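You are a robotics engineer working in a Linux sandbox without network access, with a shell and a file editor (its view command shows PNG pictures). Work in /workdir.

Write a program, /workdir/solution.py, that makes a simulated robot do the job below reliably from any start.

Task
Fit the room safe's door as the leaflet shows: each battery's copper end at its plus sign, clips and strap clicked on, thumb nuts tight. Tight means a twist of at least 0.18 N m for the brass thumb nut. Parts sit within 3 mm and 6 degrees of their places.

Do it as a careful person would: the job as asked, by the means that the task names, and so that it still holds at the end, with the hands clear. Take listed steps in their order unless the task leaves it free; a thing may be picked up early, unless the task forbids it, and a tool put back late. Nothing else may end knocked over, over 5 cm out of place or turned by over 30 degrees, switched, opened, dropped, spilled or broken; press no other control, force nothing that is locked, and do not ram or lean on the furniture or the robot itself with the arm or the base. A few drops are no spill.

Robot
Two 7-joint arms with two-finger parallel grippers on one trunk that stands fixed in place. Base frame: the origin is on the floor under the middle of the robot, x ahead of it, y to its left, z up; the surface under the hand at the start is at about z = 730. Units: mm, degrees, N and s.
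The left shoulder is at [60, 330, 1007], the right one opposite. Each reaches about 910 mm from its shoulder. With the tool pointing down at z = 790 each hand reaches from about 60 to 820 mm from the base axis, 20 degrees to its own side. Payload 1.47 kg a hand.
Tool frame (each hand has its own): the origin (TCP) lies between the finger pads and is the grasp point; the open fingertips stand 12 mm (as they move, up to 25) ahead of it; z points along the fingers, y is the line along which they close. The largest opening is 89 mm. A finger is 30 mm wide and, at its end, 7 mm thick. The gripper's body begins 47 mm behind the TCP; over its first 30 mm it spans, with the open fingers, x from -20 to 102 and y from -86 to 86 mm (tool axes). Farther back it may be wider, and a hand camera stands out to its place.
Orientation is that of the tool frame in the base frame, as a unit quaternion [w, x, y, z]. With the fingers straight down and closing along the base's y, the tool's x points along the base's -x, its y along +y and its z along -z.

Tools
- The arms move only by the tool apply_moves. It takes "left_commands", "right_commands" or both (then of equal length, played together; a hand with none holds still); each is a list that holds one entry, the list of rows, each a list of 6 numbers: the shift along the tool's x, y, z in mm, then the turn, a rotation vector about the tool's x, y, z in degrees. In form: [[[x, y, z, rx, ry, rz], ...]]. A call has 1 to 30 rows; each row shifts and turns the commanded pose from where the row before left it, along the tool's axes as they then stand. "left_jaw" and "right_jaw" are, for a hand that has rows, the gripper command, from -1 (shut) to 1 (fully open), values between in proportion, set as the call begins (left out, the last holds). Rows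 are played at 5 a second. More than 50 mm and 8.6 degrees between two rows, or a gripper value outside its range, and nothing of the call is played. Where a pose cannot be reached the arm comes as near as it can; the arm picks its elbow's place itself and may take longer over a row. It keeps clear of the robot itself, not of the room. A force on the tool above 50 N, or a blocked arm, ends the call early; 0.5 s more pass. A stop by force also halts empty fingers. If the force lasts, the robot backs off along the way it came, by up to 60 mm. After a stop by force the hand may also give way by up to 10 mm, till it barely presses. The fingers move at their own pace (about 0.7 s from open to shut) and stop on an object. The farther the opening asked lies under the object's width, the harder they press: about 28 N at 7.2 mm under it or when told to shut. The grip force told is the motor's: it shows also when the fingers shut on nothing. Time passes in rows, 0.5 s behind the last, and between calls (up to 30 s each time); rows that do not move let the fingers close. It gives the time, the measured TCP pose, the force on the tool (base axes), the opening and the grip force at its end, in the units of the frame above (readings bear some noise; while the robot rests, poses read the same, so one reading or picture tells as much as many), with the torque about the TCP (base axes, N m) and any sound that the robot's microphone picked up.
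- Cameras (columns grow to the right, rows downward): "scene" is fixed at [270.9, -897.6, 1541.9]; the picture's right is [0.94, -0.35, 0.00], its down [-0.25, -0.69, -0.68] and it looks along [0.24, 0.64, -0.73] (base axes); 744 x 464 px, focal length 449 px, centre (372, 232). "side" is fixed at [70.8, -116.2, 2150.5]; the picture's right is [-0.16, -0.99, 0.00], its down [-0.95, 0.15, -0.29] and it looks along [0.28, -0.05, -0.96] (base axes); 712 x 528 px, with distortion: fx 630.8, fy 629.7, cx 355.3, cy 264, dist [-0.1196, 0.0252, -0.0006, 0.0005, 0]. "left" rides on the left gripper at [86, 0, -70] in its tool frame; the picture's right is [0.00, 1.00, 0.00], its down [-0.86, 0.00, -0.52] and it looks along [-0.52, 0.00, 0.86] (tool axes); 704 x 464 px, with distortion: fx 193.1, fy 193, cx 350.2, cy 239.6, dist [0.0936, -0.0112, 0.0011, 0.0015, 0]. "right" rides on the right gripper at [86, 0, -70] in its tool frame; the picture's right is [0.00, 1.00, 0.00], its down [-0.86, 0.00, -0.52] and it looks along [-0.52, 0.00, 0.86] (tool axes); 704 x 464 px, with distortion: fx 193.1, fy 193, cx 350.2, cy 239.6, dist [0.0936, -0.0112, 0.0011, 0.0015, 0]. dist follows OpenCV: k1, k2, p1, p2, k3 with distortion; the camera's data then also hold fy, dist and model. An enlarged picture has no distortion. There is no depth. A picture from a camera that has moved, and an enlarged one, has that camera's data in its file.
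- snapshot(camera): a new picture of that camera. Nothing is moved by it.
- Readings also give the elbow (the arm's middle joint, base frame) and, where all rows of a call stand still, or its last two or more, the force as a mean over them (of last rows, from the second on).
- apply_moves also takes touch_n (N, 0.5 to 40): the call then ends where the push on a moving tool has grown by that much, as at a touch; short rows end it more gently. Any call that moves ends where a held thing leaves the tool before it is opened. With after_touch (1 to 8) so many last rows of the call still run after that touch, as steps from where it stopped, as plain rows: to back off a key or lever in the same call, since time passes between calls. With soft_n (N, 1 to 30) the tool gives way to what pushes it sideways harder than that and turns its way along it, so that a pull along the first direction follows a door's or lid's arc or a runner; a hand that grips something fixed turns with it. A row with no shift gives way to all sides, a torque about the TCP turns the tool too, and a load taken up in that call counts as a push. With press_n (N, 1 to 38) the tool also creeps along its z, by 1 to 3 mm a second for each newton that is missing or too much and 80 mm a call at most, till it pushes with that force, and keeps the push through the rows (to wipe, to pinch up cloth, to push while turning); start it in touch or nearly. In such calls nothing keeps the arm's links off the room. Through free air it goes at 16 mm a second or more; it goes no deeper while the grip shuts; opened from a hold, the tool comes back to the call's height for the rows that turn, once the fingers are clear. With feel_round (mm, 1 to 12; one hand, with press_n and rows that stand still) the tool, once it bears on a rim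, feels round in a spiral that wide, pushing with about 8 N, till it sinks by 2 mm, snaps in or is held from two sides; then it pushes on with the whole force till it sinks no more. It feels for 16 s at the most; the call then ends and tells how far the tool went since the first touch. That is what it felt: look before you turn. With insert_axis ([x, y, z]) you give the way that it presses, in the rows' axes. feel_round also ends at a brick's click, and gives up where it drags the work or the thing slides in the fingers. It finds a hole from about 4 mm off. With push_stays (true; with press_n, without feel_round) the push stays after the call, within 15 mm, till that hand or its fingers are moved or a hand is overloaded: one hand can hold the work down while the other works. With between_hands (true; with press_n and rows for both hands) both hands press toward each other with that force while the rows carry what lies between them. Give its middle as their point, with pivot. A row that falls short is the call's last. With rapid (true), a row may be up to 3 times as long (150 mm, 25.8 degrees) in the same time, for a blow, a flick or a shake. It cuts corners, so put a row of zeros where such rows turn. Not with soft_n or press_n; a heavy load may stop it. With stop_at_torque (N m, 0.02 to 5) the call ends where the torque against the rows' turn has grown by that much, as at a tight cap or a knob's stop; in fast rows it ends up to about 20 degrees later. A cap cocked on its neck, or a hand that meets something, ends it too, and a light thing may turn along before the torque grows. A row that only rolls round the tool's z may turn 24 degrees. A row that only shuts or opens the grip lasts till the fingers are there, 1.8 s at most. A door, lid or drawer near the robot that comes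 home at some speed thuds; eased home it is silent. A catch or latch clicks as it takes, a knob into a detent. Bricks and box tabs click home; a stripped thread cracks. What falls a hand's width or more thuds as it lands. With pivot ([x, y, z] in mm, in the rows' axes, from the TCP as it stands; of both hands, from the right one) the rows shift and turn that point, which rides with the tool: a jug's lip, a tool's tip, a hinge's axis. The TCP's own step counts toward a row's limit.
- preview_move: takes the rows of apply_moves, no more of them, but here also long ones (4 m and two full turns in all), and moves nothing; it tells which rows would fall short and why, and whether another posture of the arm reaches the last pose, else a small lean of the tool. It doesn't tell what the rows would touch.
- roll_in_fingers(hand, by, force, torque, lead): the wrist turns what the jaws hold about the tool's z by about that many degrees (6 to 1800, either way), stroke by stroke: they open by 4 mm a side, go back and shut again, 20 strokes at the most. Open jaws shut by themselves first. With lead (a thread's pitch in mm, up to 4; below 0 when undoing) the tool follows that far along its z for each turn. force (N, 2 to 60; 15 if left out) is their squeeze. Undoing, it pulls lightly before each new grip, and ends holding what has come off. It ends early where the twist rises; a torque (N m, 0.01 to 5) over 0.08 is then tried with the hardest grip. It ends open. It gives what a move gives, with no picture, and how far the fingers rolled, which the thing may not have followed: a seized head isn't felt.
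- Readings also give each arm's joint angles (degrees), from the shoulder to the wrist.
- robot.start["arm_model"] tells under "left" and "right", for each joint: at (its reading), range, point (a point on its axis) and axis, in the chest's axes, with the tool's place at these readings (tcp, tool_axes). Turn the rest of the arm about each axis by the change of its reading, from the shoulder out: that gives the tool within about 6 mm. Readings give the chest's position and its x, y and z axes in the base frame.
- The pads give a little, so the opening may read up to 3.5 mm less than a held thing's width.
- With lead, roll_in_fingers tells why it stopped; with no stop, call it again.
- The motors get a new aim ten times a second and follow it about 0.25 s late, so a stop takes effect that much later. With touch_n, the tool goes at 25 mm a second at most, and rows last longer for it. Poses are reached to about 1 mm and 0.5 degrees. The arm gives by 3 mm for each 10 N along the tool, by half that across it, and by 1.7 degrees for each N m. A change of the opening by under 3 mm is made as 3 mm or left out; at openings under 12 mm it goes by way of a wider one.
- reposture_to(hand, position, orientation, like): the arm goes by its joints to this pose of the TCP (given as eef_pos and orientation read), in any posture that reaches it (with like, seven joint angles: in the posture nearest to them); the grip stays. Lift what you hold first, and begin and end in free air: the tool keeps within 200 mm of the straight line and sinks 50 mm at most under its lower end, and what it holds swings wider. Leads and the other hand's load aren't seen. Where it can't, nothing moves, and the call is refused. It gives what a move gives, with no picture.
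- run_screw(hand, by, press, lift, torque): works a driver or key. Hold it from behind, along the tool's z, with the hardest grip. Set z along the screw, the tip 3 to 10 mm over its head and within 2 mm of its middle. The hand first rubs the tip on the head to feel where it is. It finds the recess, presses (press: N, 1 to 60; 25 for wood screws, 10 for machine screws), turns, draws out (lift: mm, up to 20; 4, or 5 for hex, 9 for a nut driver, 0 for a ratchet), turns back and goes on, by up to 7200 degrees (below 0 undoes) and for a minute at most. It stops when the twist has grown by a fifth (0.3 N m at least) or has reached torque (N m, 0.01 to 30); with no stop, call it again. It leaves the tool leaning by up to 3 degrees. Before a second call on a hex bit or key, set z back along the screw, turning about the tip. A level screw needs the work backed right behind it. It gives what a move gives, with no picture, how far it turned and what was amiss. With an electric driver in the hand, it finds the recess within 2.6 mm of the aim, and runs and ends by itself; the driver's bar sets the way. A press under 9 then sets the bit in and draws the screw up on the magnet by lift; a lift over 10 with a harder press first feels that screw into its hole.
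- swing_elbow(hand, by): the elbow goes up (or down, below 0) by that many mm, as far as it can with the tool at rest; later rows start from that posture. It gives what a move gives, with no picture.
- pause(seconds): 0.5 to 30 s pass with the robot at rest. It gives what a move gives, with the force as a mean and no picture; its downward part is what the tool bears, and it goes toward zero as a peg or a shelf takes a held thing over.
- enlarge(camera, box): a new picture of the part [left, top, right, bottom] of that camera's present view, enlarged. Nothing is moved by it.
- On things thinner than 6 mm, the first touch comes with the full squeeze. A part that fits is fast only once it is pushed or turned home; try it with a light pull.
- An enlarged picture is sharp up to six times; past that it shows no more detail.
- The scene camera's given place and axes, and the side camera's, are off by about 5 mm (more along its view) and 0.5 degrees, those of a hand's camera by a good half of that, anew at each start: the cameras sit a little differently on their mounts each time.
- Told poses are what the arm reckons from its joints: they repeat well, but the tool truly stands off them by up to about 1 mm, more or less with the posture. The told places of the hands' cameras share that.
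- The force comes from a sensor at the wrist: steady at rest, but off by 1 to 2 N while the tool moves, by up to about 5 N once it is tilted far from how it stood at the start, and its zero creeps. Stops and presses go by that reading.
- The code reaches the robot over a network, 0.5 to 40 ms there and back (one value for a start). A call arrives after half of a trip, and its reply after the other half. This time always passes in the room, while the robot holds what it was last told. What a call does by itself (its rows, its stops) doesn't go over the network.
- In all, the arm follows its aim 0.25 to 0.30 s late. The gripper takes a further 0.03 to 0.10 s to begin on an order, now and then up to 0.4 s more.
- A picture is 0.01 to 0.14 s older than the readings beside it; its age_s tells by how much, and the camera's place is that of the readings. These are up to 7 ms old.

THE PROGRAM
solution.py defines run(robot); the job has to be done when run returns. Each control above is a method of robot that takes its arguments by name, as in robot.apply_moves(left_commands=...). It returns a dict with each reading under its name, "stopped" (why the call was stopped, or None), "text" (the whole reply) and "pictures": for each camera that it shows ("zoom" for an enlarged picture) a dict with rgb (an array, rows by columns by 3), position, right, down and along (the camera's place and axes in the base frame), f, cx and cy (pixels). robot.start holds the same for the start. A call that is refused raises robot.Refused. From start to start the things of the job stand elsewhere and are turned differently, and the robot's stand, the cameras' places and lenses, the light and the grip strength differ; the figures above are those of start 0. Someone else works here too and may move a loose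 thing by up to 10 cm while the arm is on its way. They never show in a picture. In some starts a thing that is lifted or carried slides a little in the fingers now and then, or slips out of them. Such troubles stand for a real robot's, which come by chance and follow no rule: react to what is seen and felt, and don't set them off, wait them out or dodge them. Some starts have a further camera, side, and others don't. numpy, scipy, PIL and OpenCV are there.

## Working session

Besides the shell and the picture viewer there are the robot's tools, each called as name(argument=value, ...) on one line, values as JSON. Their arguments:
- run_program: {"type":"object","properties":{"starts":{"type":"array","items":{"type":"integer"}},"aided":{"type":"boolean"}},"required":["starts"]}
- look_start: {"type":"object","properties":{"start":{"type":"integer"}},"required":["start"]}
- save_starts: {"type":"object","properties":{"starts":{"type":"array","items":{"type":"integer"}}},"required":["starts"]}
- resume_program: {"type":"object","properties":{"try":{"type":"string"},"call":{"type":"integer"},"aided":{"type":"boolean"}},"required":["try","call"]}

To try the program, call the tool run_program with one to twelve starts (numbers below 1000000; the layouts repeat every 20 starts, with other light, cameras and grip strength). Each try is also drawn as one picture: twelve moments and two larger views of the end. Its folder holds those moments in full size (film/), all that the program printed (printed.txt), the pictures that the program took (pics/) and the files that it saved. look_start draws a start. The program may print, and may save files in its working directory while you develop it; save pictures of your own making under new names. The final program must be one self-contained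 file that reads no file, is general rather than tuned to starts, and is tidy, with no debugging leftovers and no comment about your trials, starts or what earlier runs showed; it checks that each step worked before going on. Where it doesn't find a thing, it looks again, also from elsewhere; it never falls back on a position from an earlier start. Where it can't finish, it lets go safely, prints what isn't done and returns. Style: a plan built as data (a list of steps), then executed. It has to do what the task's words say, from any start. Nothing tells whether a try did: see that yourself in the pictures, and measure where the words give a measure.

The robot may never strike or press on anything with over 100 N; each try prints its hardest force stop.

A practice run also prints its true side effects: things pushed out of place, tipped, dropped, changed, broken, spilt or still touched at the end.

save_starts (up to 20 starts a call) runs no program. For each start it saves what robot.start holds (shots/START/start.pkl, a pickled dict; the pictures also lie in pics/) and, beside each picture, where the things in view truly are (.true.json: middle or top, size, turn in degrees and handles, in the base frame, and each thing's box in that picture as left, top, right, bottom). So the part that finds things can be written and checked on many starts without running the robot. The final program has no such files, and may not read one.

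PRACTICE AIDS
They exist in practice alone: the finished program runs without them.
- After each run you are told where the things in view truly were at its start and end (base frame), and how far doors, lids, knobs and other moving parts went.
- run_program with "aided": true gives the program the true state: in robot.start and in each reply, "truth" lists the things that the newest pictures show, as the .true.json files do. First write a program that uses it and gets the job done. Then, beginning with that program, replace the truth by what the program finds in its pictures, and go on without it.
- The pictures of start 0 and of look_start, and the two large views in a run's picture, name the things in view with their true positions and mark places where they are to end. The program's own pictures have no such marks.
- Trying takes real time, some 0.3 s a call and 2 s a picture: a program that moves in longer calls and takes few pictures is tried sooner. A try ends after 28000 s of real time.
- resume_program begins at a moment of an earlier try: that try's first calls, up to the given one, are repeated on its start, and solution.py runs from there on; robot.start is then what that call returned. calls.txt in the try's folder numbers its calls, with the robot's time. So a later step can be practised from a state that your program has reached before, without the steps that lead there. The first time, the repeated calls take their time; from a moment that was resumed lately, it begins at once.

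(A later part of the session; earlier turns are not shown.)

```bash
cd /workdir && cat src/c_models.py
```

```text
# ---------------------------------------------------------------- the things
# Each stands on z = 0 of its own frame. The door's x runs toward the bolts and its y toward the
# key barrel, as in the leaflet's view from above.

ALONG_X = pose(rotation=(0, 90, 0))
ALONG_Y = pose(rotation=(90, 0, 0))

# Lines on which the fingers may close.
BY_X, BY_Y, BY_Z = np.eye(3)[:, None]
ROUND_Z = np.array([bearing(angle) for angle in range(0, 180, 30)])
ROUND_X = np.array([np.roll(bearing(angle), 1) for angle in range(0, 180, 15)])


@dataclass(eq=False)
class Grip:
    """Where the fingers can hold a part, in its frame."""
    width: float
    lines: np.ndarray
    at: tuple
    past: tuple  # How far the fingertips may go beyond that point, the best first.


@dataclass(eq=False)
class Kind:
    """A sort of thing. It looks the same again after a turn by its period (0 if it is round)."""
    name: str
    shape: Shape
    period: float = 360
    grips: tuple = ()
    falls: tuple = ()  # The turns by which it may lie otherwise than upright.
    rough: Shape = None  # How it looks from afar.

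    def __post_init__(self):
        self.rough = self.rough or self.shape
        self.middle = (self.rough.hull.min(0) + self.rough.hull.max(0)) / 2
        self.size = float(np.linalg.norm(self.rough.hull - self.middle, axis=1).max())
        self.rests = [self.resting(pose(rotation=fall)) for fall in ((0, 0, 0), *self.falls)]

    def resting(self, turned):
        """The pose, turned so, in which it stands on z = 0 with its middle over the origin."""
        x, y, _ = carry(turned, self.middle)
        return shifted(turned, (-x, -y, -carry(turned, self.rough.hull)[:, 2].min()))


def door_shape():
    shape = Shape(3).box((0, 0), (300, 190), 0, 5, weight=0)
    shape.line((150, -91, 5), (150, 91, 5))
    shape.box((-148.4, 0), (3, 190), 0, 14.8, bevel=0.3, weight=0.5)
    shape.outline(rectangle((-107.9, -72), (62.3, 20.3)), 5.2)
    for side in (1, -1):
        shape.box((0, side * 93.5), (299.6, 3), 0, 14.8, bevel=0.3, weight=0.5)
        shape.rod((0, 0), 5.9, -17, 17, frame=pose((-155, side * 58, 7)) @ ALONG_Y, weight=0.5)
        # A locking bar's guide: bed, stop, rails and the cheeks that take the clip.
        shape.box((102, side * 48), (96, 27), 5, 8.8, bevel=0.3, foot=False)
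        shape.box((56.2, side * 48), (4.2, 18), 8.8, 16.7, bevel=0.3, foot=False)
        for edge in (1, -1):
            shape.box((71.7, side * 48 + edge * 11.2), (25, 2.95), 8.8, 13.9, bevel=0.3, foot=False)
            shape.box((123, side * 48 + edge * 11.45), (15.35, 3.85), 8.8, 27.6, bevel=0.3, foot=False)
        # A post of the bridge, with its stud.
        shape.prism([(20, side * 72) + bearing(a)[:2] * 7.1 for a in range(30, 360, 60)], 5, 27)
        shape.rod((20, side * 72), 2.96, 27, 40.5, bevel=0.7, foot=False)
        # Two of the circuit board's four feet.
        shape.rod((-34 + side * 22, -50 + side * 15), 4.4, 5, 11)
        shape.rod((-34 + side * 22, -50 + side * 15), 1.9, 11, 18, bevel=0.7, foot=False)
        shape.rod((-34 + side * 22, -50 - side * 15), 2.9, 5, 11)
        # The battery holder's walls and the tab that takes the strap.
        shape.box((-110 + side * 27.5, 0), (3, 88), 5, 16.7, bevel=0.3, weight=0.5)
        shape.box((-110, side * 42.4), (52, 3.3), 5, 13.8, bevel=0.3, weight=0.5)
        shape.box((-110, side * 42.5), (18, 2.9), 13.8, 22.3, bevel=0.3, weight=0.5, foot=False)
    for y in (-22, 0, 22):
        shape.box((-110, y), (52, 5.7), 7.4, 13.8, bevel=0.3, weight=0.5, foot=False)
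    for y in (-33, -11, 11, 33):
        for size in ((44.5, 8.6), (43.3, 7.4)):
            shape.outline(rectangle((-110, y), size), 7.4, 0.3)
    for y in (4, -33):
        shape.rod((20, y), 7, 5, 7, foot=False).rod((20, y), 2.95, 7, 24.6, bevel=0.7, foot=False)
    shape.rod((-52, 72), 13.95, 5, 13.7, bevel=0.3).circle((-52, 72), 10.35, 13.7)
    shape.box((-30, 34), (44, 31), 5, 9.8, bevel=0.3).outline(rectangle((-30, 34), (37.4, 25.4)), 9.8)
    return shape.paint("slate", (70, 100, 130), (-15, 0, 15), 5).paint("brass", (100, 142), (-48, 48), 9)


def leaflet_shape():
    shape = Shape(10).prism([(-2, 0), (215, 0), (150, 266)], -210, 210, frame=ALONG_Y, weight=0)
    face = pose((-4, 0, 4), (0, -60, 0))
    shape.outline(rectangle((150, 0), (300, 420)), 0, frame=face)
    shape.outline(rectangle((45, -120), (68, 108)), 0, frame=face)
    shape.outline([(87, 84), (33, 101), (11, -3), (66, -20)], 0, frame=face)
    shape.outline(rectangle((139, 0), (262, 400)), 0, 0.5, face)
    shape.outline(rectangle((139, 0), (88, 400)), 0, 0.5, face)
    return shape


def rack_shape():
    shape = Shape(3).box((0, 0), (129, 62), 0, 6)
    for slot in (-48.75, -16.25, 16.25, 48.75):
        for side in (1, -1):
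            shape.box((slot + side * 9, 0), (2.5, 50), 6, 9.5, weight=0.3, foot=False)
    return shape.paint("wood", (-32.5, 0, 32.5), (-20, 0, 20), 6)


def bar_shape():
    shape = Shape(1.5).box((-41.6, 0), (24.8, 18), 0, 18, bevel=1)
    shape.rod((-42, 0), 2.92, 18, 30.3, bevel=0.7, foot=False)
    shape.rod((0, 0), 8.95, -29.2, 53.6, bevel=1.5, frame=pose((0, 0, 9)) @ ALONG_X, foot=False)
    return shape.paint("steel", range(-20, 50, 10), (-3, 3), 16)


def staple_shape(width, length, height, back, paint):
    """A clip or the strap: a back with a leg at each end."""
    shape = Shape(1.2).box((0, 0), (width, length), height - back, height, bevel=1)
    for side in (1, -1):
        shape.box((0, side * (length / 2 - 1.6)), (width, 3.2), 0, height - 2.5, bevel=1)
    return shape.paint(paint, (-4, 0, 4), np.linspace(-0.35, 0.35, 4) * length, height)


def link_shape(size, thickness, rib, hole, paint):
    """The yoke or the bridge: a strip with a rib on it and a hole near each end."""
    shape = Shape(1.5).box((0, 0), size, 0, thickness, bevel=0.3)
    shape.box((0, 0), rib, thickness, 17, bevel=0.8, foot=False)
    shape.circle((0, hole), 4.1, thickness).circle((0, -hole), 4.1, thickness)
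    return shape.paint(paint, (-3, 3), (-12, -4, 4, 12), 17)


def gear_kind(name, teeth, root, tip, paint):
    """A gear. From afar its teeth blur into a round edge."""
    toothed = Shape(1).rod((0, 0), root, 0, 10, weight=0)
    for tooth in range(teeth):
        toothed.prism([(root - 0.3, -1.45), (tip, -0.72), (tip, 0.72), (root - 0.3, 1.45)], 0, 10,
                      frame=flat(0, 0, 0, tooth * 360 / teeth))
    blurred = Shape(1).rod((0, 0), (root + tip) / 2, 0, 10)
    spots = (-root / 2 - 1, root / 2 + 1)
    for shape in (toothed, blurred):
        shape.rod((0, 0), 6.65, 10, 17, bevel=0.3, foot=False).circle((0, 0), 3.27, 17)
        shape.paint(paint, spots, spots, 10)
    grips = Grip(13.3, ROUND_Z, (0, 0, 14), (2.8,)), Grip(2 * tip - 0.4, ROUND_Z, (0, 0, 5), (2, 0))
    return Kind(name, toothed, 360 / teeth, grips, (OVER, ON_SIDE), blurred)


def barrel_shape():
    shape = Shape(1).rod((0, 0), 10.1, 0, 19.6, bevel=0.5).rod((0, 0), 10.8, 19.6, 25, bevel=0.8)
    shape.circle((0, 0), 5.95, 25).circle((0, 0), 3.7, 25)
    return shape.paint("brass", (-6, 6), (-6, 6), 25)


def nut_shape():
    shape = Shape(1).rod((0, 0), 6, 0, 3.4, weight=0).rod((0, 0), 12.6, 3.4, 13.6, bevel=0.3)
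    return shape.circle((0, 0), 3.2, 13.6).paint("brass", (-6, 6), (-6, 6), 13.6)


def motor_shape():
    shaft = pose((0, 0, 10)) @ ALONG_X
    shape = Shape(1.2).box((-20.6, 0), (32.8, 24), 0, 20, bevel=3.5)
    shape.box((-38.1, 0), (2.3, 21.8), 1, 19, bevel=1)
    shape.rod((0, 0), 1.1, -4.2, 14.5, frame=shaft, foot=False)
    shape.rod((0, 0), 3.95, 14.5, 38.5, frame=shaft, weight=0.5)
    return shape.paint("steel", (-28, -20, -12), (-5, 5), 20).paint("copper", (20, 26, 32), (0,), 13)


def board_shape():
    shape = Shape(1.2).box((0, 0), (58, 44), 0, 1.5).box((0, 0), (19.8, 16), 1.5, 18, bevel=0.6)
    shape.rod((-19, 12), 5.9, 1.5, 8.9, bevel=0.5).box((19.4, -10.4), (11, 11), 1.5, 3.2)
    shape.circle((22, 15), 2.75, 1.5).circle((-22, -15), 2.75, 1.5)
    shape.paint("blue", (-5, 5), (-3, 3), 18).paint("green", (-25, 25), (0,), 1.5)
    return shape.paint("black", (-20, -18), (12,), 9)


def battery_shape():
    axis = pose((0, 0, 7)) @ ALONG_X
    shape = Shape(1).rod((0, 0), 7, -25, 23.3, bevel=0.4, frame=axis).band(7, 8.5, axis)
    shape.rod((0, 0), 2.8, 23.3, 24.8, bevel=0.3, frame=axis, weight=0.5, foot=False)
    shape.paint("teal", (-19, -13, -7, -1), (-2.5, 2.5), 11)
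    return shape.paint("copper", (13, 16, 19), (-2.5, 2.5), 11)


OVER, ON_SIDE, ON_LEFT, ON_RIGHT = (180, 0, 0), (0, 90, 0), (-90, 0, 0), (90, 0, 0)

DOOR = Kind("door", door_shape())
LEAFLET = Kind("leaflet", leaflet_shape())
RACK = Kind("battery rack", rack_shape(), 180)
BAR = Kind("locking bar", bar_shape(), 360, (
    Grip(18, BY_Y, (-22, 0, 9), (3,)), Grip(18, BY_Y, (-42, 0, 9), (2,)),
    Grip(18, ROUND_X, (-3, 0, 9), (3.5,)), Grip(18, BY_Y, (22, 0, 9), (5,))), (ON_LEFT, ON_RIGHT))
CLIP = Kind("clip", staple_shape(15.3, 33.6, 15.4, 5.25, "red"), 180, (
    Grip(33.6, BY_Y, (0, 0, 8), (4, 1, -2)), Grip(15.3, BY_X, (0, 0, 12.8), (2.3, 7))),
    (ON_SIDE, OVER, ON_LEFT))
YOKE = Kind("yoke", link_shape((21.4, 119.5), 3.9, (14, 39.7), 48, "brass"), 180, (
    Grip(14, BY_X, (0, 0, 11), (5, 1)), Grip(39.7, BY_Y, (0, 0, 11), (5, 1)),
    *(Grip(14, BY_X, (0, y, 11), (5, 1)) for y in (-12, 12)),
    Grip(21.4, BY_X, (0, 0, 2), (4,)), Grip(17, BY_Z, (0, 0, 8.5), (2,))), ((0, 106, 0), OVER))
BARREL = Kind("key barrel", barrel_shape(), 0, (
    Grip(21.6, ROUND_Z, (0, 0, 21), (8, 4)), Grip(20.2, ROUND_Z, (0, 0, 10), (2, -2))),
    ((0, 88, 0), OVER))
MOTOR = Kind("motor", motor_shape(), 360, (
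    *(Grip(24, BY_Y, (x, 0, 10), (3, 0)) for x in (-19, -29, -10)),
    Grip(20, BY_Z, (-20, 0, 10), (2,))), (ON_LEFT, ON_RIGHT))
SMALL_GEAR = gear_kind("small gear", 15, 11.6, 14.0, "blue")
LARGE_GEAR = gear_kind("large gear", 28, 22.55, 24.9, "ivory")
BOARD = Kind("circuit board", board_shape(), 360, (
    Grip(16, BY_Y, (0, 0, 14), (3.5,)), Grip(19.8, BY_X, (0, 0, 14), (3.5,)),
    Grip(44, BY_Y, (0, 0, 1), (5,))), (OVER,))
BATTERY = Kind("battery", battery_shape(), 360, (
    Grip(50, BY_X, (0, 0, 7), (1, -2)), *(Grip(14, BY_Y, (x, 0, 7), (4.5, 2)) for x in (0, -16, 16))))
STRAP = Kind("strap", staple_shape(18, 95.1, 13.8, 4, "white"), 180, (
    *(Grip(18, BY_X, (0, y, 12), (3, 6)) for y in (0, -20, 20, -36, 36)),
    Grip(4, BY_Z, (0, 0, 11.8), (0,))), (ON_SIDE, OVER))
BRIDGE = Kind("gear bridge", link_shape((23.2, 167.1), 3.75, (12, 55.3), 72, "steel"), 180, (
    Grip(12, BY_X, (0, 0, 11), (4.5, 1)), Grip(55.3, BY_Y, (0, 0, 11), (4.5, 1)),
    *(Grip(12, BY_X, (0, y, 11), (4.5, 1)) for y in (-18, 18)),
    Grip(23.2, BY_X, (0, 0, 2), (4,)), Grip(17, BY_Z, (0, 0, 8.5), (2,))), ((0, 113, 0), OVER))
NUT = Kind("thumb nut", nut_shape(), 0, (Grip(25.2, ROUND_Z, (0, 0, 8.5), (5, 2.5, -1)),), (OVER, ON_SIDE))


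# ---------------------------------------------------------------- the hand

CAMERA_IN_TOOL = pose((86.2, 0, -69.45), (0, -31.12, 0)) @ flat(0, 0, 0, 90)
HAND_BODY = (Shape(12).box((0, 0), (58, 108), -100, -45, weight=0)
             .box((0, 0), (76, 108), -170, -100, weight=0).rod((0, 0), 52, -300, -170, weight=0)
             .box((-46, 0), (28, 38), -124, -78, weight=0).box((55, 0), (44, 16), -135, -85, weight=0)
             .box((91, 0), (42, 38), -102, -60, weight=0))


def fingertip(width):
    """How far the fingertips stand ahead of the TCP at an opening."""
    return math.sqrt(55.25 ** 2 - (width / 2 - 8.9) ** 2) - 29.95


@cache
def fingers(width, play=0.0):
    """The room that the fingers take at an opening and at up to play mm more."""
    shape, tip = Shape(4), fingertip(width)
    for side, (breadth, thickness, back, front) in product((1, -1), (
            (30, 7.2, 42, 0), (16, 14.1, 42, 10.5), (32, 22, 52, 38), (32, 38, 66, 50), (16, 53, 95, 62))):
        depth = thickness + play / 2
        shape.box((0, side * (width + depth) / 2), (breadth, depth), tip - back, tip - front, weight=0)
    return shape


def finger_outline(width):
    """The lines along which the hand's camera sees the fingers against the background."""
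    shape, tip = Shape(0.8), fingertip(width)
    lines = [((15, 2.8, -1.46), (15, 5.8, -1.46)), ((15, 7.08, -3), (15, 7.08, -10)),
             ((6.95, 10.7, -10.58), (6.95, 13.3, -10.58)), ((6.95, 14.05, -12), (6.95, 14.05, -30)),
             ((-9, 0.08, -0.43), (9, 0.08, -0.43)), ((-15.44, 0.08, -6), (-15.44, 0.08, -26))]
    for ends in lines:
        for side in (1, -1):
            shape.line(*((x, side * (width / 2 + y), tip + z) for x, y, z in ends), -UP)
    return shape
```

```bash
cd /workdir && cat src/d_vision.py src/e_arm.py
```

```text
# ---------------------------------------------------------------- seeing

SCATTER = qmc.Halton(6, scramble=False).random(700) * 2 - 1


def sample(image, pixels):
    """Bilinear samples of an image at an array of (column, row) places."""
    grid = np.asarray(pixels, np.float32).reshape(len(pixels), -1, 2)
    values = cv2.remap(image, grid, None, cv2.INTER_LINEAR, borderMode=cv2.BORDER_CONSTANT)
    return values.reshape(np.shape(pixels)[:-1] + image.shape[2:])


def edge_tensor(rgb, blur):
    """Per pixel: the squared relative colour slope along x, across and along y."""
    smooth = cv2.GaussianBlur(rgb.astype(np.float32), (0, 0), blur)
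    level = cv2.GaussianBlur(smooth, (0, 0), 3 * blur + 2) + 25
    dx, dy = (cv2.Scharr(smooth, -1, *d, scale=1 / 32) / level for d in ((1, 0), (0, 1)))
    return np.dstack([(dx * dx).mean(2), (dx * dy).mean(2), (dy * dy).mean(2)])


def slope_across(tensor, nx, ny):
    """The slope of edges whose normal is about (nx, ny); other edges count nothing."""
    across = tensor[..., 0] * nx * nx + 2 * tensor[..., 1] * nx * ny + tensor[..., 2] * ny * ny
    return np.sqrt(np.maximum(3 * across - 2 * (tensor[..., 0] + tensor[..., 2]), 0))


class Picture:
    """A picture without distortion, and the camera that took it."""

    def __init__(self, data, mount=np.eye(4), screens=()):
        self.rgb = data["rgb"]
        self.focal = data["f"]
        self.centre = np.array([data["cx"], data["cy"]]) - 0.5
        self.told = pose(data["position"])
        self.told[:3, :3] = Rotation.from_matrix(
            np.c_[data["right"], data["down"], data["along"]]).as_matrix()
        self.camera = self.told @ mount
        self.tool = self.told @ inverse(CAMERA_IN_TOOL)
        self.screens = [(shape, self.tool) for shape in screens]
        self.tensor = edge_tensor(self.rgb, 0.9)
        slope = np.sqrt(self.tensor[::4, ::4, 0] + self.tensor[::4, ::4, 2])
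        self.grain = float(np.percentile(slope, 45))

    def project(self, points):
        local = carry(inverse(self.camera), points)
        return local[..., :2] / np.maximum(local[..., 2:], 1.0) * self.focal + self.centre

    def pixel_at(self, points):
        """The size of a pixel at these points, in mm."""
        return float(np.mean((points - self.camera[:3, 3]) @ self.camera[:3, 2])) / self.focal

    def on_table(self, pixel):
        ray = self.camera[:3, :3] @ np.r_[(pixel - self.centre) / self.focal, 1]
        return self.camera[:3, 3] + ray * (self.camera[2, 3] - TABLE) / max(-ray[2], 0.1)

    def inside(self, pixels, border=3):
        limit = np.array(self.rgb.shape[1::-1]) - border
        return ((pixels > border) & (pixels < limit)).all(-1)

    def screened(self, points, others=()):
        """Which points are out of the picture, or behind the hand or other things."""
        hidden = ~self.inside(self.project(points))
        for shape, frame in [*self.screens, *others]:
            back = inverse(frame)
            hidden[~hidden] = shape.hides(carry(back, points[~hidden]),
                                          carry(back, self.camera[:3, 3]), 0.7)
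        return hidden

    def shows(self, thing, others=()):
        """The share of a thing that is in view."""
        return 1 - self.screened(carry(thing.frame, thing.kind.rough.edges[::2, :3]), others).mean()

    def contour(self, shape, frame, others=()):
        """A shape's visible edge samples in the base frame: point, tangent, weight."""
        eye = carry(inverse(frame), self.camera[:3, 3])
        points, tangent, weight = shape.contour(eye)
        world = carry(frame, points)
        keep = ~self.screened(world, others)
        keep[keep] = ~shape.hides(points[keep] + unit(eye - points[keep]) * 1.5, eye, -0.1)
        return world[keep], tangent[keep] @ frame[:3, :3].T, weight[keep]

    def edges_near(self, points, tangent, reach):
        """Edges within reach mm to either side of contour samples.

        Gives each sample's sideways direction in space, the edges' offsets along it in mm and
        their strengths from 0 to 1.
        """
        sideways = unit(np.cross(tangent, points - self.camera[:3, 3]))
        pixels = self.project(points)
        along = unit(self.project(points + tangent * 0.1) - pixels)
        normal = along[:, ::-1] * [1, -1]
        scale = ((self.project(points + sideways * 0.1) - pixels) * normal).sum(1) * 10
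        half = int(np.clip(reach * np.median(np.abs(scale)), 4, 60))
        steps = np.arange(-half, half + 1.0)
        places = pixels[:, None] + steps[:, None] * normal[:, None]
        tensor = sum(sample(self.tensor, places + k * along[:, None]) for k in (-1.5, 0, 1.5)) / 3
        slope = slope_across(tensor, normal[:, :1], normal[:, 1:])
        left, middle, right = slope[:, :-2], slope[:, 1:-1], slope[:, 2:]
        peak = (middle > left) & (middle >= right)
        exact = steps[1:-1] + 0.5 * (right - left) / np.maximum(2 * middle - left - right, 1e-9)
        excess = np.maximum(middle - self.grain, 0) * peak
        strength = excess ** 2 / (excess ** 2 + (0.012 + self.grain) ** 2)
        best = np.argsort(-strength, axis=1)[:, :6]
        return (sideways, np.take_along_axis(exact, best, 1) / scale[:, None],
                np.take_along_axis(strength, best, 1))


def likeliest(offsets, strength, spread):
    """For each sample, the edge most likely to be its own: offset and trust."""
    trust = strength * np.exp(-0.5 * np.minimum((offsets / spread) ** 2, 50))
    best = trust.argmax(1)[:, None]
    return np.take_along_axis(offsets, best, 1)[:, 0], np.take_along_axis(trust, best, 1)[:, 0]


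def twist_rows(points, sideways, frame):
    """How a small shift (mm) and turn (degrees) in a frame's axes move points sideways."""
    moment = np.cross(points - frame[:3, 3], sideways) * math.pi / 180
    return np.hstack([sideways @ frame[:3, :3], moment @ frame[:3, :3]])


@dataclass(eq=False)
class Thing:
    """A thing of some kind at a pose, and how well the pictures showed it there (0 to 1)."""
    kind: Kind
    frame: np.ndarray
    score: float = 0.0

    @property
    def solid(self):
        return self.kind.rough, self.frame

    @property
    def middle(self):
        return carry(self.frame, self.kind.middle)

    @property
    def tilt(self):
        return float(slant(self.frame[:3, 2]))

    @property
    def perched(self):
        """Whether it lies on something rather than flat on the table."""
        return lowest(*self.solid) > TABLE + 2.5

    def surround(self, gap):
        """Points on the table, so far outside its footprint."""
        hull = carry(self.frame, self.kind.rough.hull)
        outward = np.array([bearing(angle) for angle in range(0, 360, 15)])
        points = hull[(hull @ outward.T).argmax(0)] + outward * gap
        points = np.vstack([points, (points + np.roll(points, 1, 0))[::3] / 2])
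        return np.c_[points[:, :2], np.full(len(points), TABLE)]


class Evidence:
    """The edges that pictures show near a shape's contour, linear in a twist about a pivot."""

    def __init__(self, shape, frame, pivot, pictures, others, reach):
        rows, offsets, strengths, weights, pixels = [], [], [], [], []
        for picture in pictures:
            points, tangent, weight = picture.contour(shape, frame, others)
            if len(points) < 8:
                continue
            pixel = picture.pixel_at(points)
            sideways, offset, strength = picture.edges_near(points, tangent, reach + 3 * pixel)
            rows.append(twist_rows(points, sideways, pivot))
            offsets.append(offset), strengths.append(strength), weights.append(weight)
            pixels.append(np.full(len(points), pixel))
        self.found = bool(rows)
        if rows:
            self.rows, self.offsets, self.strengths, self.pixel, weight = map(
                np.concatenate, (rows, offsets, strengths, pixels, weights))
            self.weight = weight / weight.sum()

    def scores(self, twists, spread, most=250):
        """For each twist, the share of the contour that then lies on edges."""
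        some = slice(None, None, 1 + len(self.rows) // most)
        moved = (twists @ self.rows[some].T).astype(np.float32)
        width = np.maximum(self.pixel[some], spread).astype(np.float32)
        best = np.zeros_like(moved)
        for offset, strength in zip(self.offsets[some].T, self.strengths[some].T):
            np.maximum(best, strength * np.exp(-0.5 * ((offset - moved) / width) ** 2), out=best)
        return best @ self.weight[some] / self.weight[some].sum()

    def settle(self, twist, spreads, leeway, gone):
        """The best twist near this one. The prior draws the twist toward -gone."""
        prior = 1 / np.maximum(leeway / 2, 1e-3) ** 2
        for spread in spreads:
            width = np.maximum(self.pixel, spread)[:, None]
            miss, trust = likeliest(self.offsets - (self.rows @ twist)[:, None], self.strengths, width)
            weight = trust * self.weight / (0.03 + 0.1 * width[:, 0]) ** 2
            normal = self.rows.T @ (self.rows * weight[:, None]) + np.diag(prior)
            twist = twist + np.linalg.solve(normal, self.rows.T @ (weight * miss) - prior * (gone + twist))
        return twist


def fit(shape, frame, pictures, leeway, others=(), pivot=None):
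    """Move a pose till the shape's contour lies on the pictures' edges; returns it and a score.

    The leeway tells how far it may be off along and about the axes of the pivot (its own frame
    if there is none). Others are solids that may hide the shape.
    """
    pivot = frame if pivot is None else pivot
    leeway, held = np.array(leeway, float), inverse(pivot) @ frame
    size = np.linalg.norm(carry(held, shape.edges[:, :3]), axis=1).max()
    reach = math.hypot(leeway[:3].max(), math.radians(leeway[3:].max()) * size)
    evidence = Evidence(shape, frame, pivot, pictures, others, reach)
    if not evidence.found:
        return frame, 0.0
    tries, spread = np.vstack([np.zeros(6), SCATTER * leeway]), reach / 8
    leaders = tries[np.argsort(-evidence.scores(tries, spread))[:8]]
    settled = np.array([evidence.settle(twist, spread * np.array([1, 0.7, 0.5, 0.3, 0.2, 0]), leeway, 0)
                        for twist in leaders])
    merit = evidence.scores(settled, 0.15) - 0.01 * ((settled / np.maximum(leeway, 1e-3)) ** 2).sum(1)
    gone = settled[merit.argmax()]
    for spread in (max(0.4, reach / 12), 0.25, 0.15):
        there = pivot @ pose(gone[:3], gone[3:])
        evidence = Evidence(shape, there @ held, there, pictures, others, 2 * spread)
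        if not evidence.found:
            return frame, 0.0
        twist = evidence.settle(np.zeros(6), [spread] * 4, leeway, gone)
        gone = gone + twist
    return pivot @ pose(gone[:3], gone[3:]) @ held, float(evidence.scores(twist[None], 0.25, 9999)[0])


# Ranges of redness, blueness and lightness against the table, as logarithms of ratios.
PAINTS = {
    "table": ((-0.04, 0.04), (-0.07, 0.03), (-0.5, 0.15)),
    "wood": ((0.1, 0.3), (-0.35, -0.1), (-0.6, 0.0)),
    "slate": ((-0.16, -0.03), (0.12, 0.35), (-1.3, -0.3)),
    "steel": ((-0.1, 0.0), (0.05, 0.18), (-1.0, 0.7)),
    "white": ((-0.05, 0.02), (0.05, 0.16), (-0.1, 0.4)),
    "ivory": ((-0.03, 0.02), (0.02, 0.07), (0.05, 0.4)),
    "brass": ((0.0, 0.22), (-0.75, -0.25), (-0.8, 0.5)),
    "copper": ((0.2, 0.6), (-1.1, -0.25), (-1.4, 0.1)),
    "red": ((0.6, 1.2), (-0.25, 0.05), (-1.3, -0.3)),
    "blue": ((-0.8, -0.2), (0.35, 0.9), (-1.3, -0.2)),
    "teal": ((-1.4, -0.3), (0.03, 0.25), (-1.0, 0.0)),
    "green": ((-0.9, -0.15), (-0.3, 0.05), (-1.2, -0.1)),
    "black": ((-0.15, 0.05), (0.0, 0.3), (-2.5, -0.5)),
}


def tint(rgb):
    """Each pixel's redness, blueness and lightness against the table near it."""
    red, green, blue = cv2.split(np.log(cv2.GaussianBlur(rgb.astype(np.float32), (0, 0), 1) + 8))
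    colour = np.dstack([red - green, blue - green, green])
    small = cv2.resize(colour, None, fx=1 / 8, fy=1 / 8, interpolation=cv2.INTER_AREA)
    # The table is the yellowest of the large surfaces.
    low, high = np.percentile(small[..., 1], (8, 22))
    table = np.median(small[(small[..., 1] >= low) & (small[..., 1] <= high)], axis=0)
    weight = np.exp(-(((small - table) / (0.05, 0.04, 0.45)) ** 2).sum(2))
    ground = table + (cv2.GaussianBlur((small - table) * weight[..., None], (0, 0), 4)
                      / (cv2.GaussianBlur(weight, (0, 0), 4)[..., None] + 0.02))
    return colour - cv2.resize(ground, colour.shape[1::-1]).astype(np.float32)


def likeness(tints, paint):
    """How well tints go with a paint, from 0 to 1. The ground is the table or the wooden rack."""
    if paint == "ground":
        return np.maximum(likeness(tints, "table"), likeness(tints, "wood"))
    low, high = np.array(PAINTS[paint], np.float32).T
    beyond = np.maximum(np.maximum(low - tints, tints - high), 0) / (0.25 * (high - low) + 0.005)
    return np.exp(-0.5 * (beyond ** 2).sum(-1))


class Overhead:
    """A picture laid flat on level planes, to search it for things of known shape."""

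    def __init__(self, picture, cell, others=(), point=None, radius=550):
        self.picture, self.cell, self.others = picture, cell, others
        point = picture.camera[:3, 3] if point is None else point
        size = np.array(picture.rgb.shape[1::-1])
        corners = np.array([picture.on_table(pixel) for pixel in rectangle(size / 2, size)])
        low = np.maximum(corners.min(0), point - radius)[:2]
        high = np.minimum(corners.max(0), point + radius)[:2]
        self.grid = np.dstack(np.meshgrid(*(np.arange(a, b, cell) for a, b in zip(low, high))))
        blur = 0.4 * cell / picture.pixel_at(picture.on_table(size / 2))
        self.smooth = cv2.GaussianBlur(picture.rgb, (0, 0), max(blur, 0.5))
        self.tint = tint(picture.rgb)
        self.border = 110
        self.plane, self.layer = cache(self.plane), cache(self.layer)

    def plane(self, level):
        """At one height: the edges, the tints and what is out of view."""
        points = np.dstack([self.grid, np.full(self.grid.shape[:2], TABLE + level)])
        pixels, coarse = self.picture.project(points), points[::3, ::3]
        hidden = self.picture.screened(coarse.reshape(-1, 3), self.others).reshape(coarse.shape[:2])
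        hidden = cv2.dilate(cv2.resize(hidden.astype(np.uint8), points.shape[1::-1]), None) > 0
        return edge_tensor(sample(self.smooth, pixels), 0.5), sample(self.tint, pixels), hidden

    def layer(self, level, feature):
        """How well a paint, or an edge whose normal has some heading, shows at one height."""
        tensor, tints, hidden = self.plane(level)
        if isinstance(feature, str):
            strength = likeness(tints, feature)
        else:
            slope = slope_across(tensor, *bearing(feature)[:2]) ** 2
            strength = slope / (slope + 0.03 ** 2)
        strength = (cv2.blur(strength, (3, 3)) + cv2.dilate(strength, None)) / 2
        strength[hidden] = 0.2
        return np.pad((strength * 250).astype(np.uint16), self.border, constant_values=50)

    def mean(self, points, features):
        """The mean showing of features at points, with the points' origin in each cell."""
        rows, columns = self.grid.shape[:2]
        total = np.zeros((rows, columns), np.uint16)
        cells = np.round(points / self.cell / (1, 1, 2)).astype(int) + (self.border, self.border, 0)
        for (x, y, z), feature in zip(cells.tolist(), features):
            total += self.layer(z * 2 * self.cell, feature)[y:y + rows, x:x + columns]
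        return total * np.float32(1 / 250 / len(points))

    def search(self, kind, rest, count, yaws=None):
        """The likeliest poses of a thing in some resting pose, given over the table's level."""
        points, tangent = kind.rough.top_view(rest, 70)
        normals = np.degrees(np.arctan2(tangent[:, 1], tangent[:, 0])) + 90
        paints = [(paint, carry(rest, spots)) for paint, spots in kind.rough.paints]
        if lowest(kind.rough, rest) < 1 and kind.grips:
            paints.append(("ground", Thing(kind, rest).surround(12) - UP * TABLE))
        period = kind.period if abs(rest[2, 2]) > 0.99 else 360
        step = math.degrees(2 * self.cell / np.linalg.norm(points[:, :2], axis=1).max())
        best, best_yaw = np.zeros(self.grid.shape[:2], np.float32), np.zeros(self.grid.shape[:2])
        for yaw in np.arange(*(yaws or (0, period if period > 90 else step)), step):
            turned = flat(0, 0, 0, yaw)
            merit = self.mean(carry(turned, points), np.round((normals + yaw) / 22.5) % 8 * 22.5) ** 2
            for paint, spots in paints:
                merit *= 0.2 + 0.8 * self.mean(carry(turned, spots), [paint] * len(spots))
            best_yaw[merit > best] = yaw
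            np.maximum(best, merit, out=best)
        found = []
        for _ in range(count):
            _, merit, _, (x, y) = cv2.minMaxLoc(best)
            found.append(Thing(kind, flat(*self.grid[y, x], TABLE, best_yaw[y, x]) @ rest, merit))
            cv2.circle(best, (x, y), 4, 0, -1)
        return found

    def colours(self, thing):
        """How well a thing's paints show, and the ground round it if it lies on that."""
        shape, frame = thing.solid
        eye, merit = carry(inverse(frame), self.picture.camera[:3, 3]), 1.0
        paints = [(paint, carry(frame, spots)) for paint, spots in shape.paints]
        if not thing.perched:
            paints.append(("ground", thing.surround(12)))
        for paint, spots in paints:
            local = carry(inverse(frame), spots)
            shown = ~self.picture.screened(spots, self.others)
            shown &= ~shape.hides(local + unit(eye - local) * 6, eye, 0)
            if shown.any():
                merit *= min(1.0, 0.2 + likeness(sample(self.tint, self.picture.project(spots[shown])), paint).mean())
            else:
                merit *= 0.5
        return merit

    def judge(self, thing, shift, turning):
        """Fit a thing to the picture, within so many mm and degrees, and score it."""
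        picture, shape = self.picture, thing.kind.rough
        turning *= thing.kind.period > 90 or abs(thing.frame[2, 2]) < 0.99
        thing.frame, score = fit(shape, thing.frame, [picture], (shift, shift, 1, 0.3, 0.3, turning),
                                 self.others, pose(thing.middle))
        thing.score = score * self.colours(thing) * min(1.0, 0.3 + picture.shows(thing, self.others))
        return thing

    def recognise(self, kind, rest=np.eye(4), count=6, yaws=None):
        """Search for a kind of thing; gives what may be one, each fitted and scored."""
        return [self.judge(thing, 2 * self.cell, 10 / self.cell)
                for thing in self.search(kind, rest, count, yaws) if thing.score > 0.1]


# ---------------------------------------------------------------- arms

class Trouble(Exception):
    """A step went otherwise than planned."""


class DoorMoved(Trouble):
    """The door has to be found anew."""


class Lost(Trouble):
    """A search of the whole table was in vain."""


def lens_pose(eye, yaw, pitch):
    """The tool pose whose camera, at eye, has its clear view pitched so far from straight down."""
    tool = hand_pose((0, 0, 0), yaw, lean_toward(yaw, pitch + 12))
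    return shifted(tool, np.array(eye) - carry(tool, CAMERA_IN_TOOL[:3, 3]))


class Arm:
    """One arm with its gripper and its camera."""

    CLEAR_VIEW = (174, 50, 526, 282)

    def __init__(self, robot, name):
        self.robot, self.name = robot, name
        self.reading = robot.start
        chest = pose(robot.start["chest position"])
        chest[:3, :3] = np.array(robot.start["chest axes"]).T
        self.chain = Chain(robot.start["arm_model"][name], chest)
        self.lens = robot.start["pictures"][name]
        self.mount, self.calibrated = np.eye(4), False
        self.aim = self.measured()
        outward = np.sign(self.chain.shoulder[1])
        self.berth = hand_pose(self.chain.shoulder + (300, 150 * outward, 80), 25 * outward)
        self.load = None  # What it holds, posed in the tool's frame.
        self.grip = 0.0
        self.heard = ""

    @property
    def parked(self):
        return np.linalg.norm(self.aim[:3, 3] - self.berth[:3, 3]) < 10

    @property
    def holding(self):
        return self.read("width") > max(self.grip - 4.5, 0.8)

    def read(self, key):
        return self.reading[f"{self.name}_{key}"]

    def measured(self):
        w, x, y, z = self.read("orientation")
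        tool = pose(self.read("eef_pos"))
        tool[:3, :3] = Rotation.from_quat([x, y, z, w]).as_matrix()
        return tool

    def reaches(self, *tools):
        return all(abs(self.chain.wrist_turn(tool)) < 160 and self.chain.solve(tool) is not None
                   for tool in tools)

    def call(self, control, **arguments):
        """Use a control that moves the arm; returns why it stopped early, or None."""
        try:
            self.reading = getattr(self.robot, control)(**arguments)
        except self.robot.Refused as refusal:
            self.aim = self.measured()
            raise Trouble(f"{control} was refused ({refusal})") from refusal
        self.heard += "".join(line for line in self.reading["text"].splitlines() if "heard" in line)
        if self.reading["stopped"] or control != "apply_moves" or "press_n" in arguments:
            self.aim = self.measured()
        return self.reading["stopped"]

    def between(self, start, goal, step=48.0):
        """Poses along a straight way, turning the way that the wrist's range allows."""
        (yaw, lean), (last_yaw, last_lean) = yaw_and_lean(start), yaw_and_lean(goal)
        lean, last_lean = turn(-UP * yaw) @ lean, turn(-UP * last_yaw) @ last_lean
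        twist = (wrap(self.chain.azimuth(goal) - self.chain.azimuth(start))
                 + self.chain.wrist_turn(goal) - self.chain.wrist_turn(start))
        twist = wrap(twist) if abs(wrap(twist)) < 15 else twist
        count = math.ceil(max(np.linalg.norm(goal[:3, 3] - start[:3, 3]) / step,
                              (abs(twist) + np.linalg.norm(last_lean - lean)) / 8.4, 1))
        return [flat(*(start[:3, 3] * (1 - t) + goal[:3, 3] * t), yaw + twist * t)
                @ hand_pose((0, 0, 0), 0, lean * (1 - t) + last_lean * t)
                for t in np.arange(1, count + 1) / count]

    def play(self, poses, width=None, **options):
        """Go through poses, a row each; returns why the arm stopped short, or None."""
        changes = [inverse(here) @ there for here, there in zip([self.aim, *poses], poses)]
        rows = [[*change[:3, 3].tolist(), *turn_of(change).tolist()] for change in changes]
        if width is not None:
            options[f"{self.name}_jaw"] = float(np.clip(width / 44.5 - 1, -1, 1))
        self.aim = poses[-1]
        for first in range(0, len(rows), 30):
            if self.call("apply_moves", **{f"{self.name}_commands": [rows[first:first + 30]]}, **options):
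                return self.reading["stopped"]
        return None

    def move(self, *goals, step=48.0, **options):
        """Go through poses in straight lines; returns why the arm stopped short, or None."""
        return self.play([tool for start, goal in zip([self.aim, *goals], goals)
                          for tool in self.between(start, goal, step)], **options)

    def go(self, *goals, **options):
        """Move through free air, make sure of having got there, and learn from what is missing."""
        for way in (goals, goals[-1:]):
            stopped = self.move(*way, **options)
            miss = inverse(self.aim) @ self.measured()
            shift, angle = np.linalg.norm(miss[:3, 3]), np.linalg.norm(turn_of(miss))
            share = 1.0 if shift > 2 or angle > 1 else 0.4
            self.aim = self.aim @ pose(miss[:3, 3] * share, turn_of(miss) * share)
            if stopped:
                break
            if shift < 5 and angle < 3:
                return
            note("  missed", miss[:3, 3], turn_of(miss), self.reading["text"].replace("\n", " | "))  #dev
        raise Trouble(f"the {self.name} arm didn't get there ({stopped or 'out of reach'})")

    def roll(self, angle):
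        """Turn about the tool's own z."""
        count = math.ceil(abs(angle) / 20) or 1
        self.play([self.aim @ flat(0, 0, 0, angle * (k + 1) / count) for k in range(count)])

    def set_width(self, width):
        self.play([self.aim], width=width)

    def feel_round(self, width, force):
        """Press the load straight down, feeling round in a spiral till it sinks."""
        self.play([self.aim] * 3, press_n=force, feel_round=width, insert_axis=(-self.aim[2, :3]).tolist())

    def reposture(self, goal):
        """Go to a pose in free air by the joints, with the elbow up."""
        x, y, z, w = Rotation.from_matrix(goal[:3, :3]).as_quat().tolist()
        self.call("reposture_to", hand=self.name, position=goal[:3, 3].tolist(),
                  orientation=[w, x, y, z], like=self.chain.solve(goal).tolist())

    def lift_elbow(self):
        """Bring the elbow back up if it has drifted aside."""
        joints = self.chain.solve(self.aim)
        if joints is not None:
            elbow = self.chain.forward(joints)[1][3]
            if np.linalg.norm(elbow - self.read("elbow")) > 90 and elbow[2] > self.read("elbow")[2] + 10:
                before = self.read("elbow"), self.read("joint angles")  #dev
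                self.call("swing_elbow", hand=self.name, by=float(elbow[2] - self.read("elbow")[2]))
                note("  elbow", before, elbow, self.read("elbow"), self.read("joint angles"))  #dev

    def look(self, box=CLEAR_VIEW):
        data = self.robot.enlarge(camera=self.name, box=[int(side) for side in box])
        return Picture(data["pictures"]["zoom"], self.mount, [fingers(round(self.read("width")))])

    def look_at(self, points, margin):
        """An enlarged picture of some points and of so many mm round them."""
        lens, local = self.lens, carry(inverse(self.measured() @ CAMERA_IN_TOOL @ self.mount), points)
        matrix = np.array([[lens["f"], 0, lens["cx"]], [0, lens["fy"], lens["cy"]], [0, 0, 1]])
        local[:, 2] = np.maximum(local[:, 2], np.linalg.norm(local[:, :2], axis=1) / 1.7)
        pixels = cv2.projectPoints(local, np.zeros(3), np.zeros(3), matrix, np.array(lens["dist"]))[0][:, 0]
        pad, size = margin * lens["f"] / local[:, 2].mean(), np.array(lens["rgb"].shape[1::-1])
        low, high = pixels.min(0) - pad, pixels.max(0) + pad
        half = size * np.clip(((high - low) / size).max(), 1 / 5, 1) / 2
        middle = np.clip((low + high) / 2, half, size - half)
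        return self.look([*(middle - half), *(middle + half)])

    def calibrate(self):
        """Learn how the camera sits on its mount, from where it sees its own fingers."""
        offsets = []
        for width, box in ((30, (280, 250, 420, 342)), (60, (255, 245, 445, 370))):
            self.set_width(width)
            picture = self.look(box)
            picture.screens = []
            frame, score = fit(finger_outline(self.read("width")), picture.tool, [picture],
                               (7, 7, 8, 0.3, 0.3, 0.3), pivot=picture.tool @ pose((0, 0, 15)))
            if score < 0.7:
                return
            offset = inverse(frame) @ picture.tool
            offsets.append(np.r_[offset[:3, 3], turn_of(offset)])
        mean = np.mean(offsets, axis=0)
        self.mount = inverse(CAMERA_IN_TOOL) @ pose(mean[:3], mean[3:]) @ CAMERA_IN_TOOL
        self.calibrated = True
```

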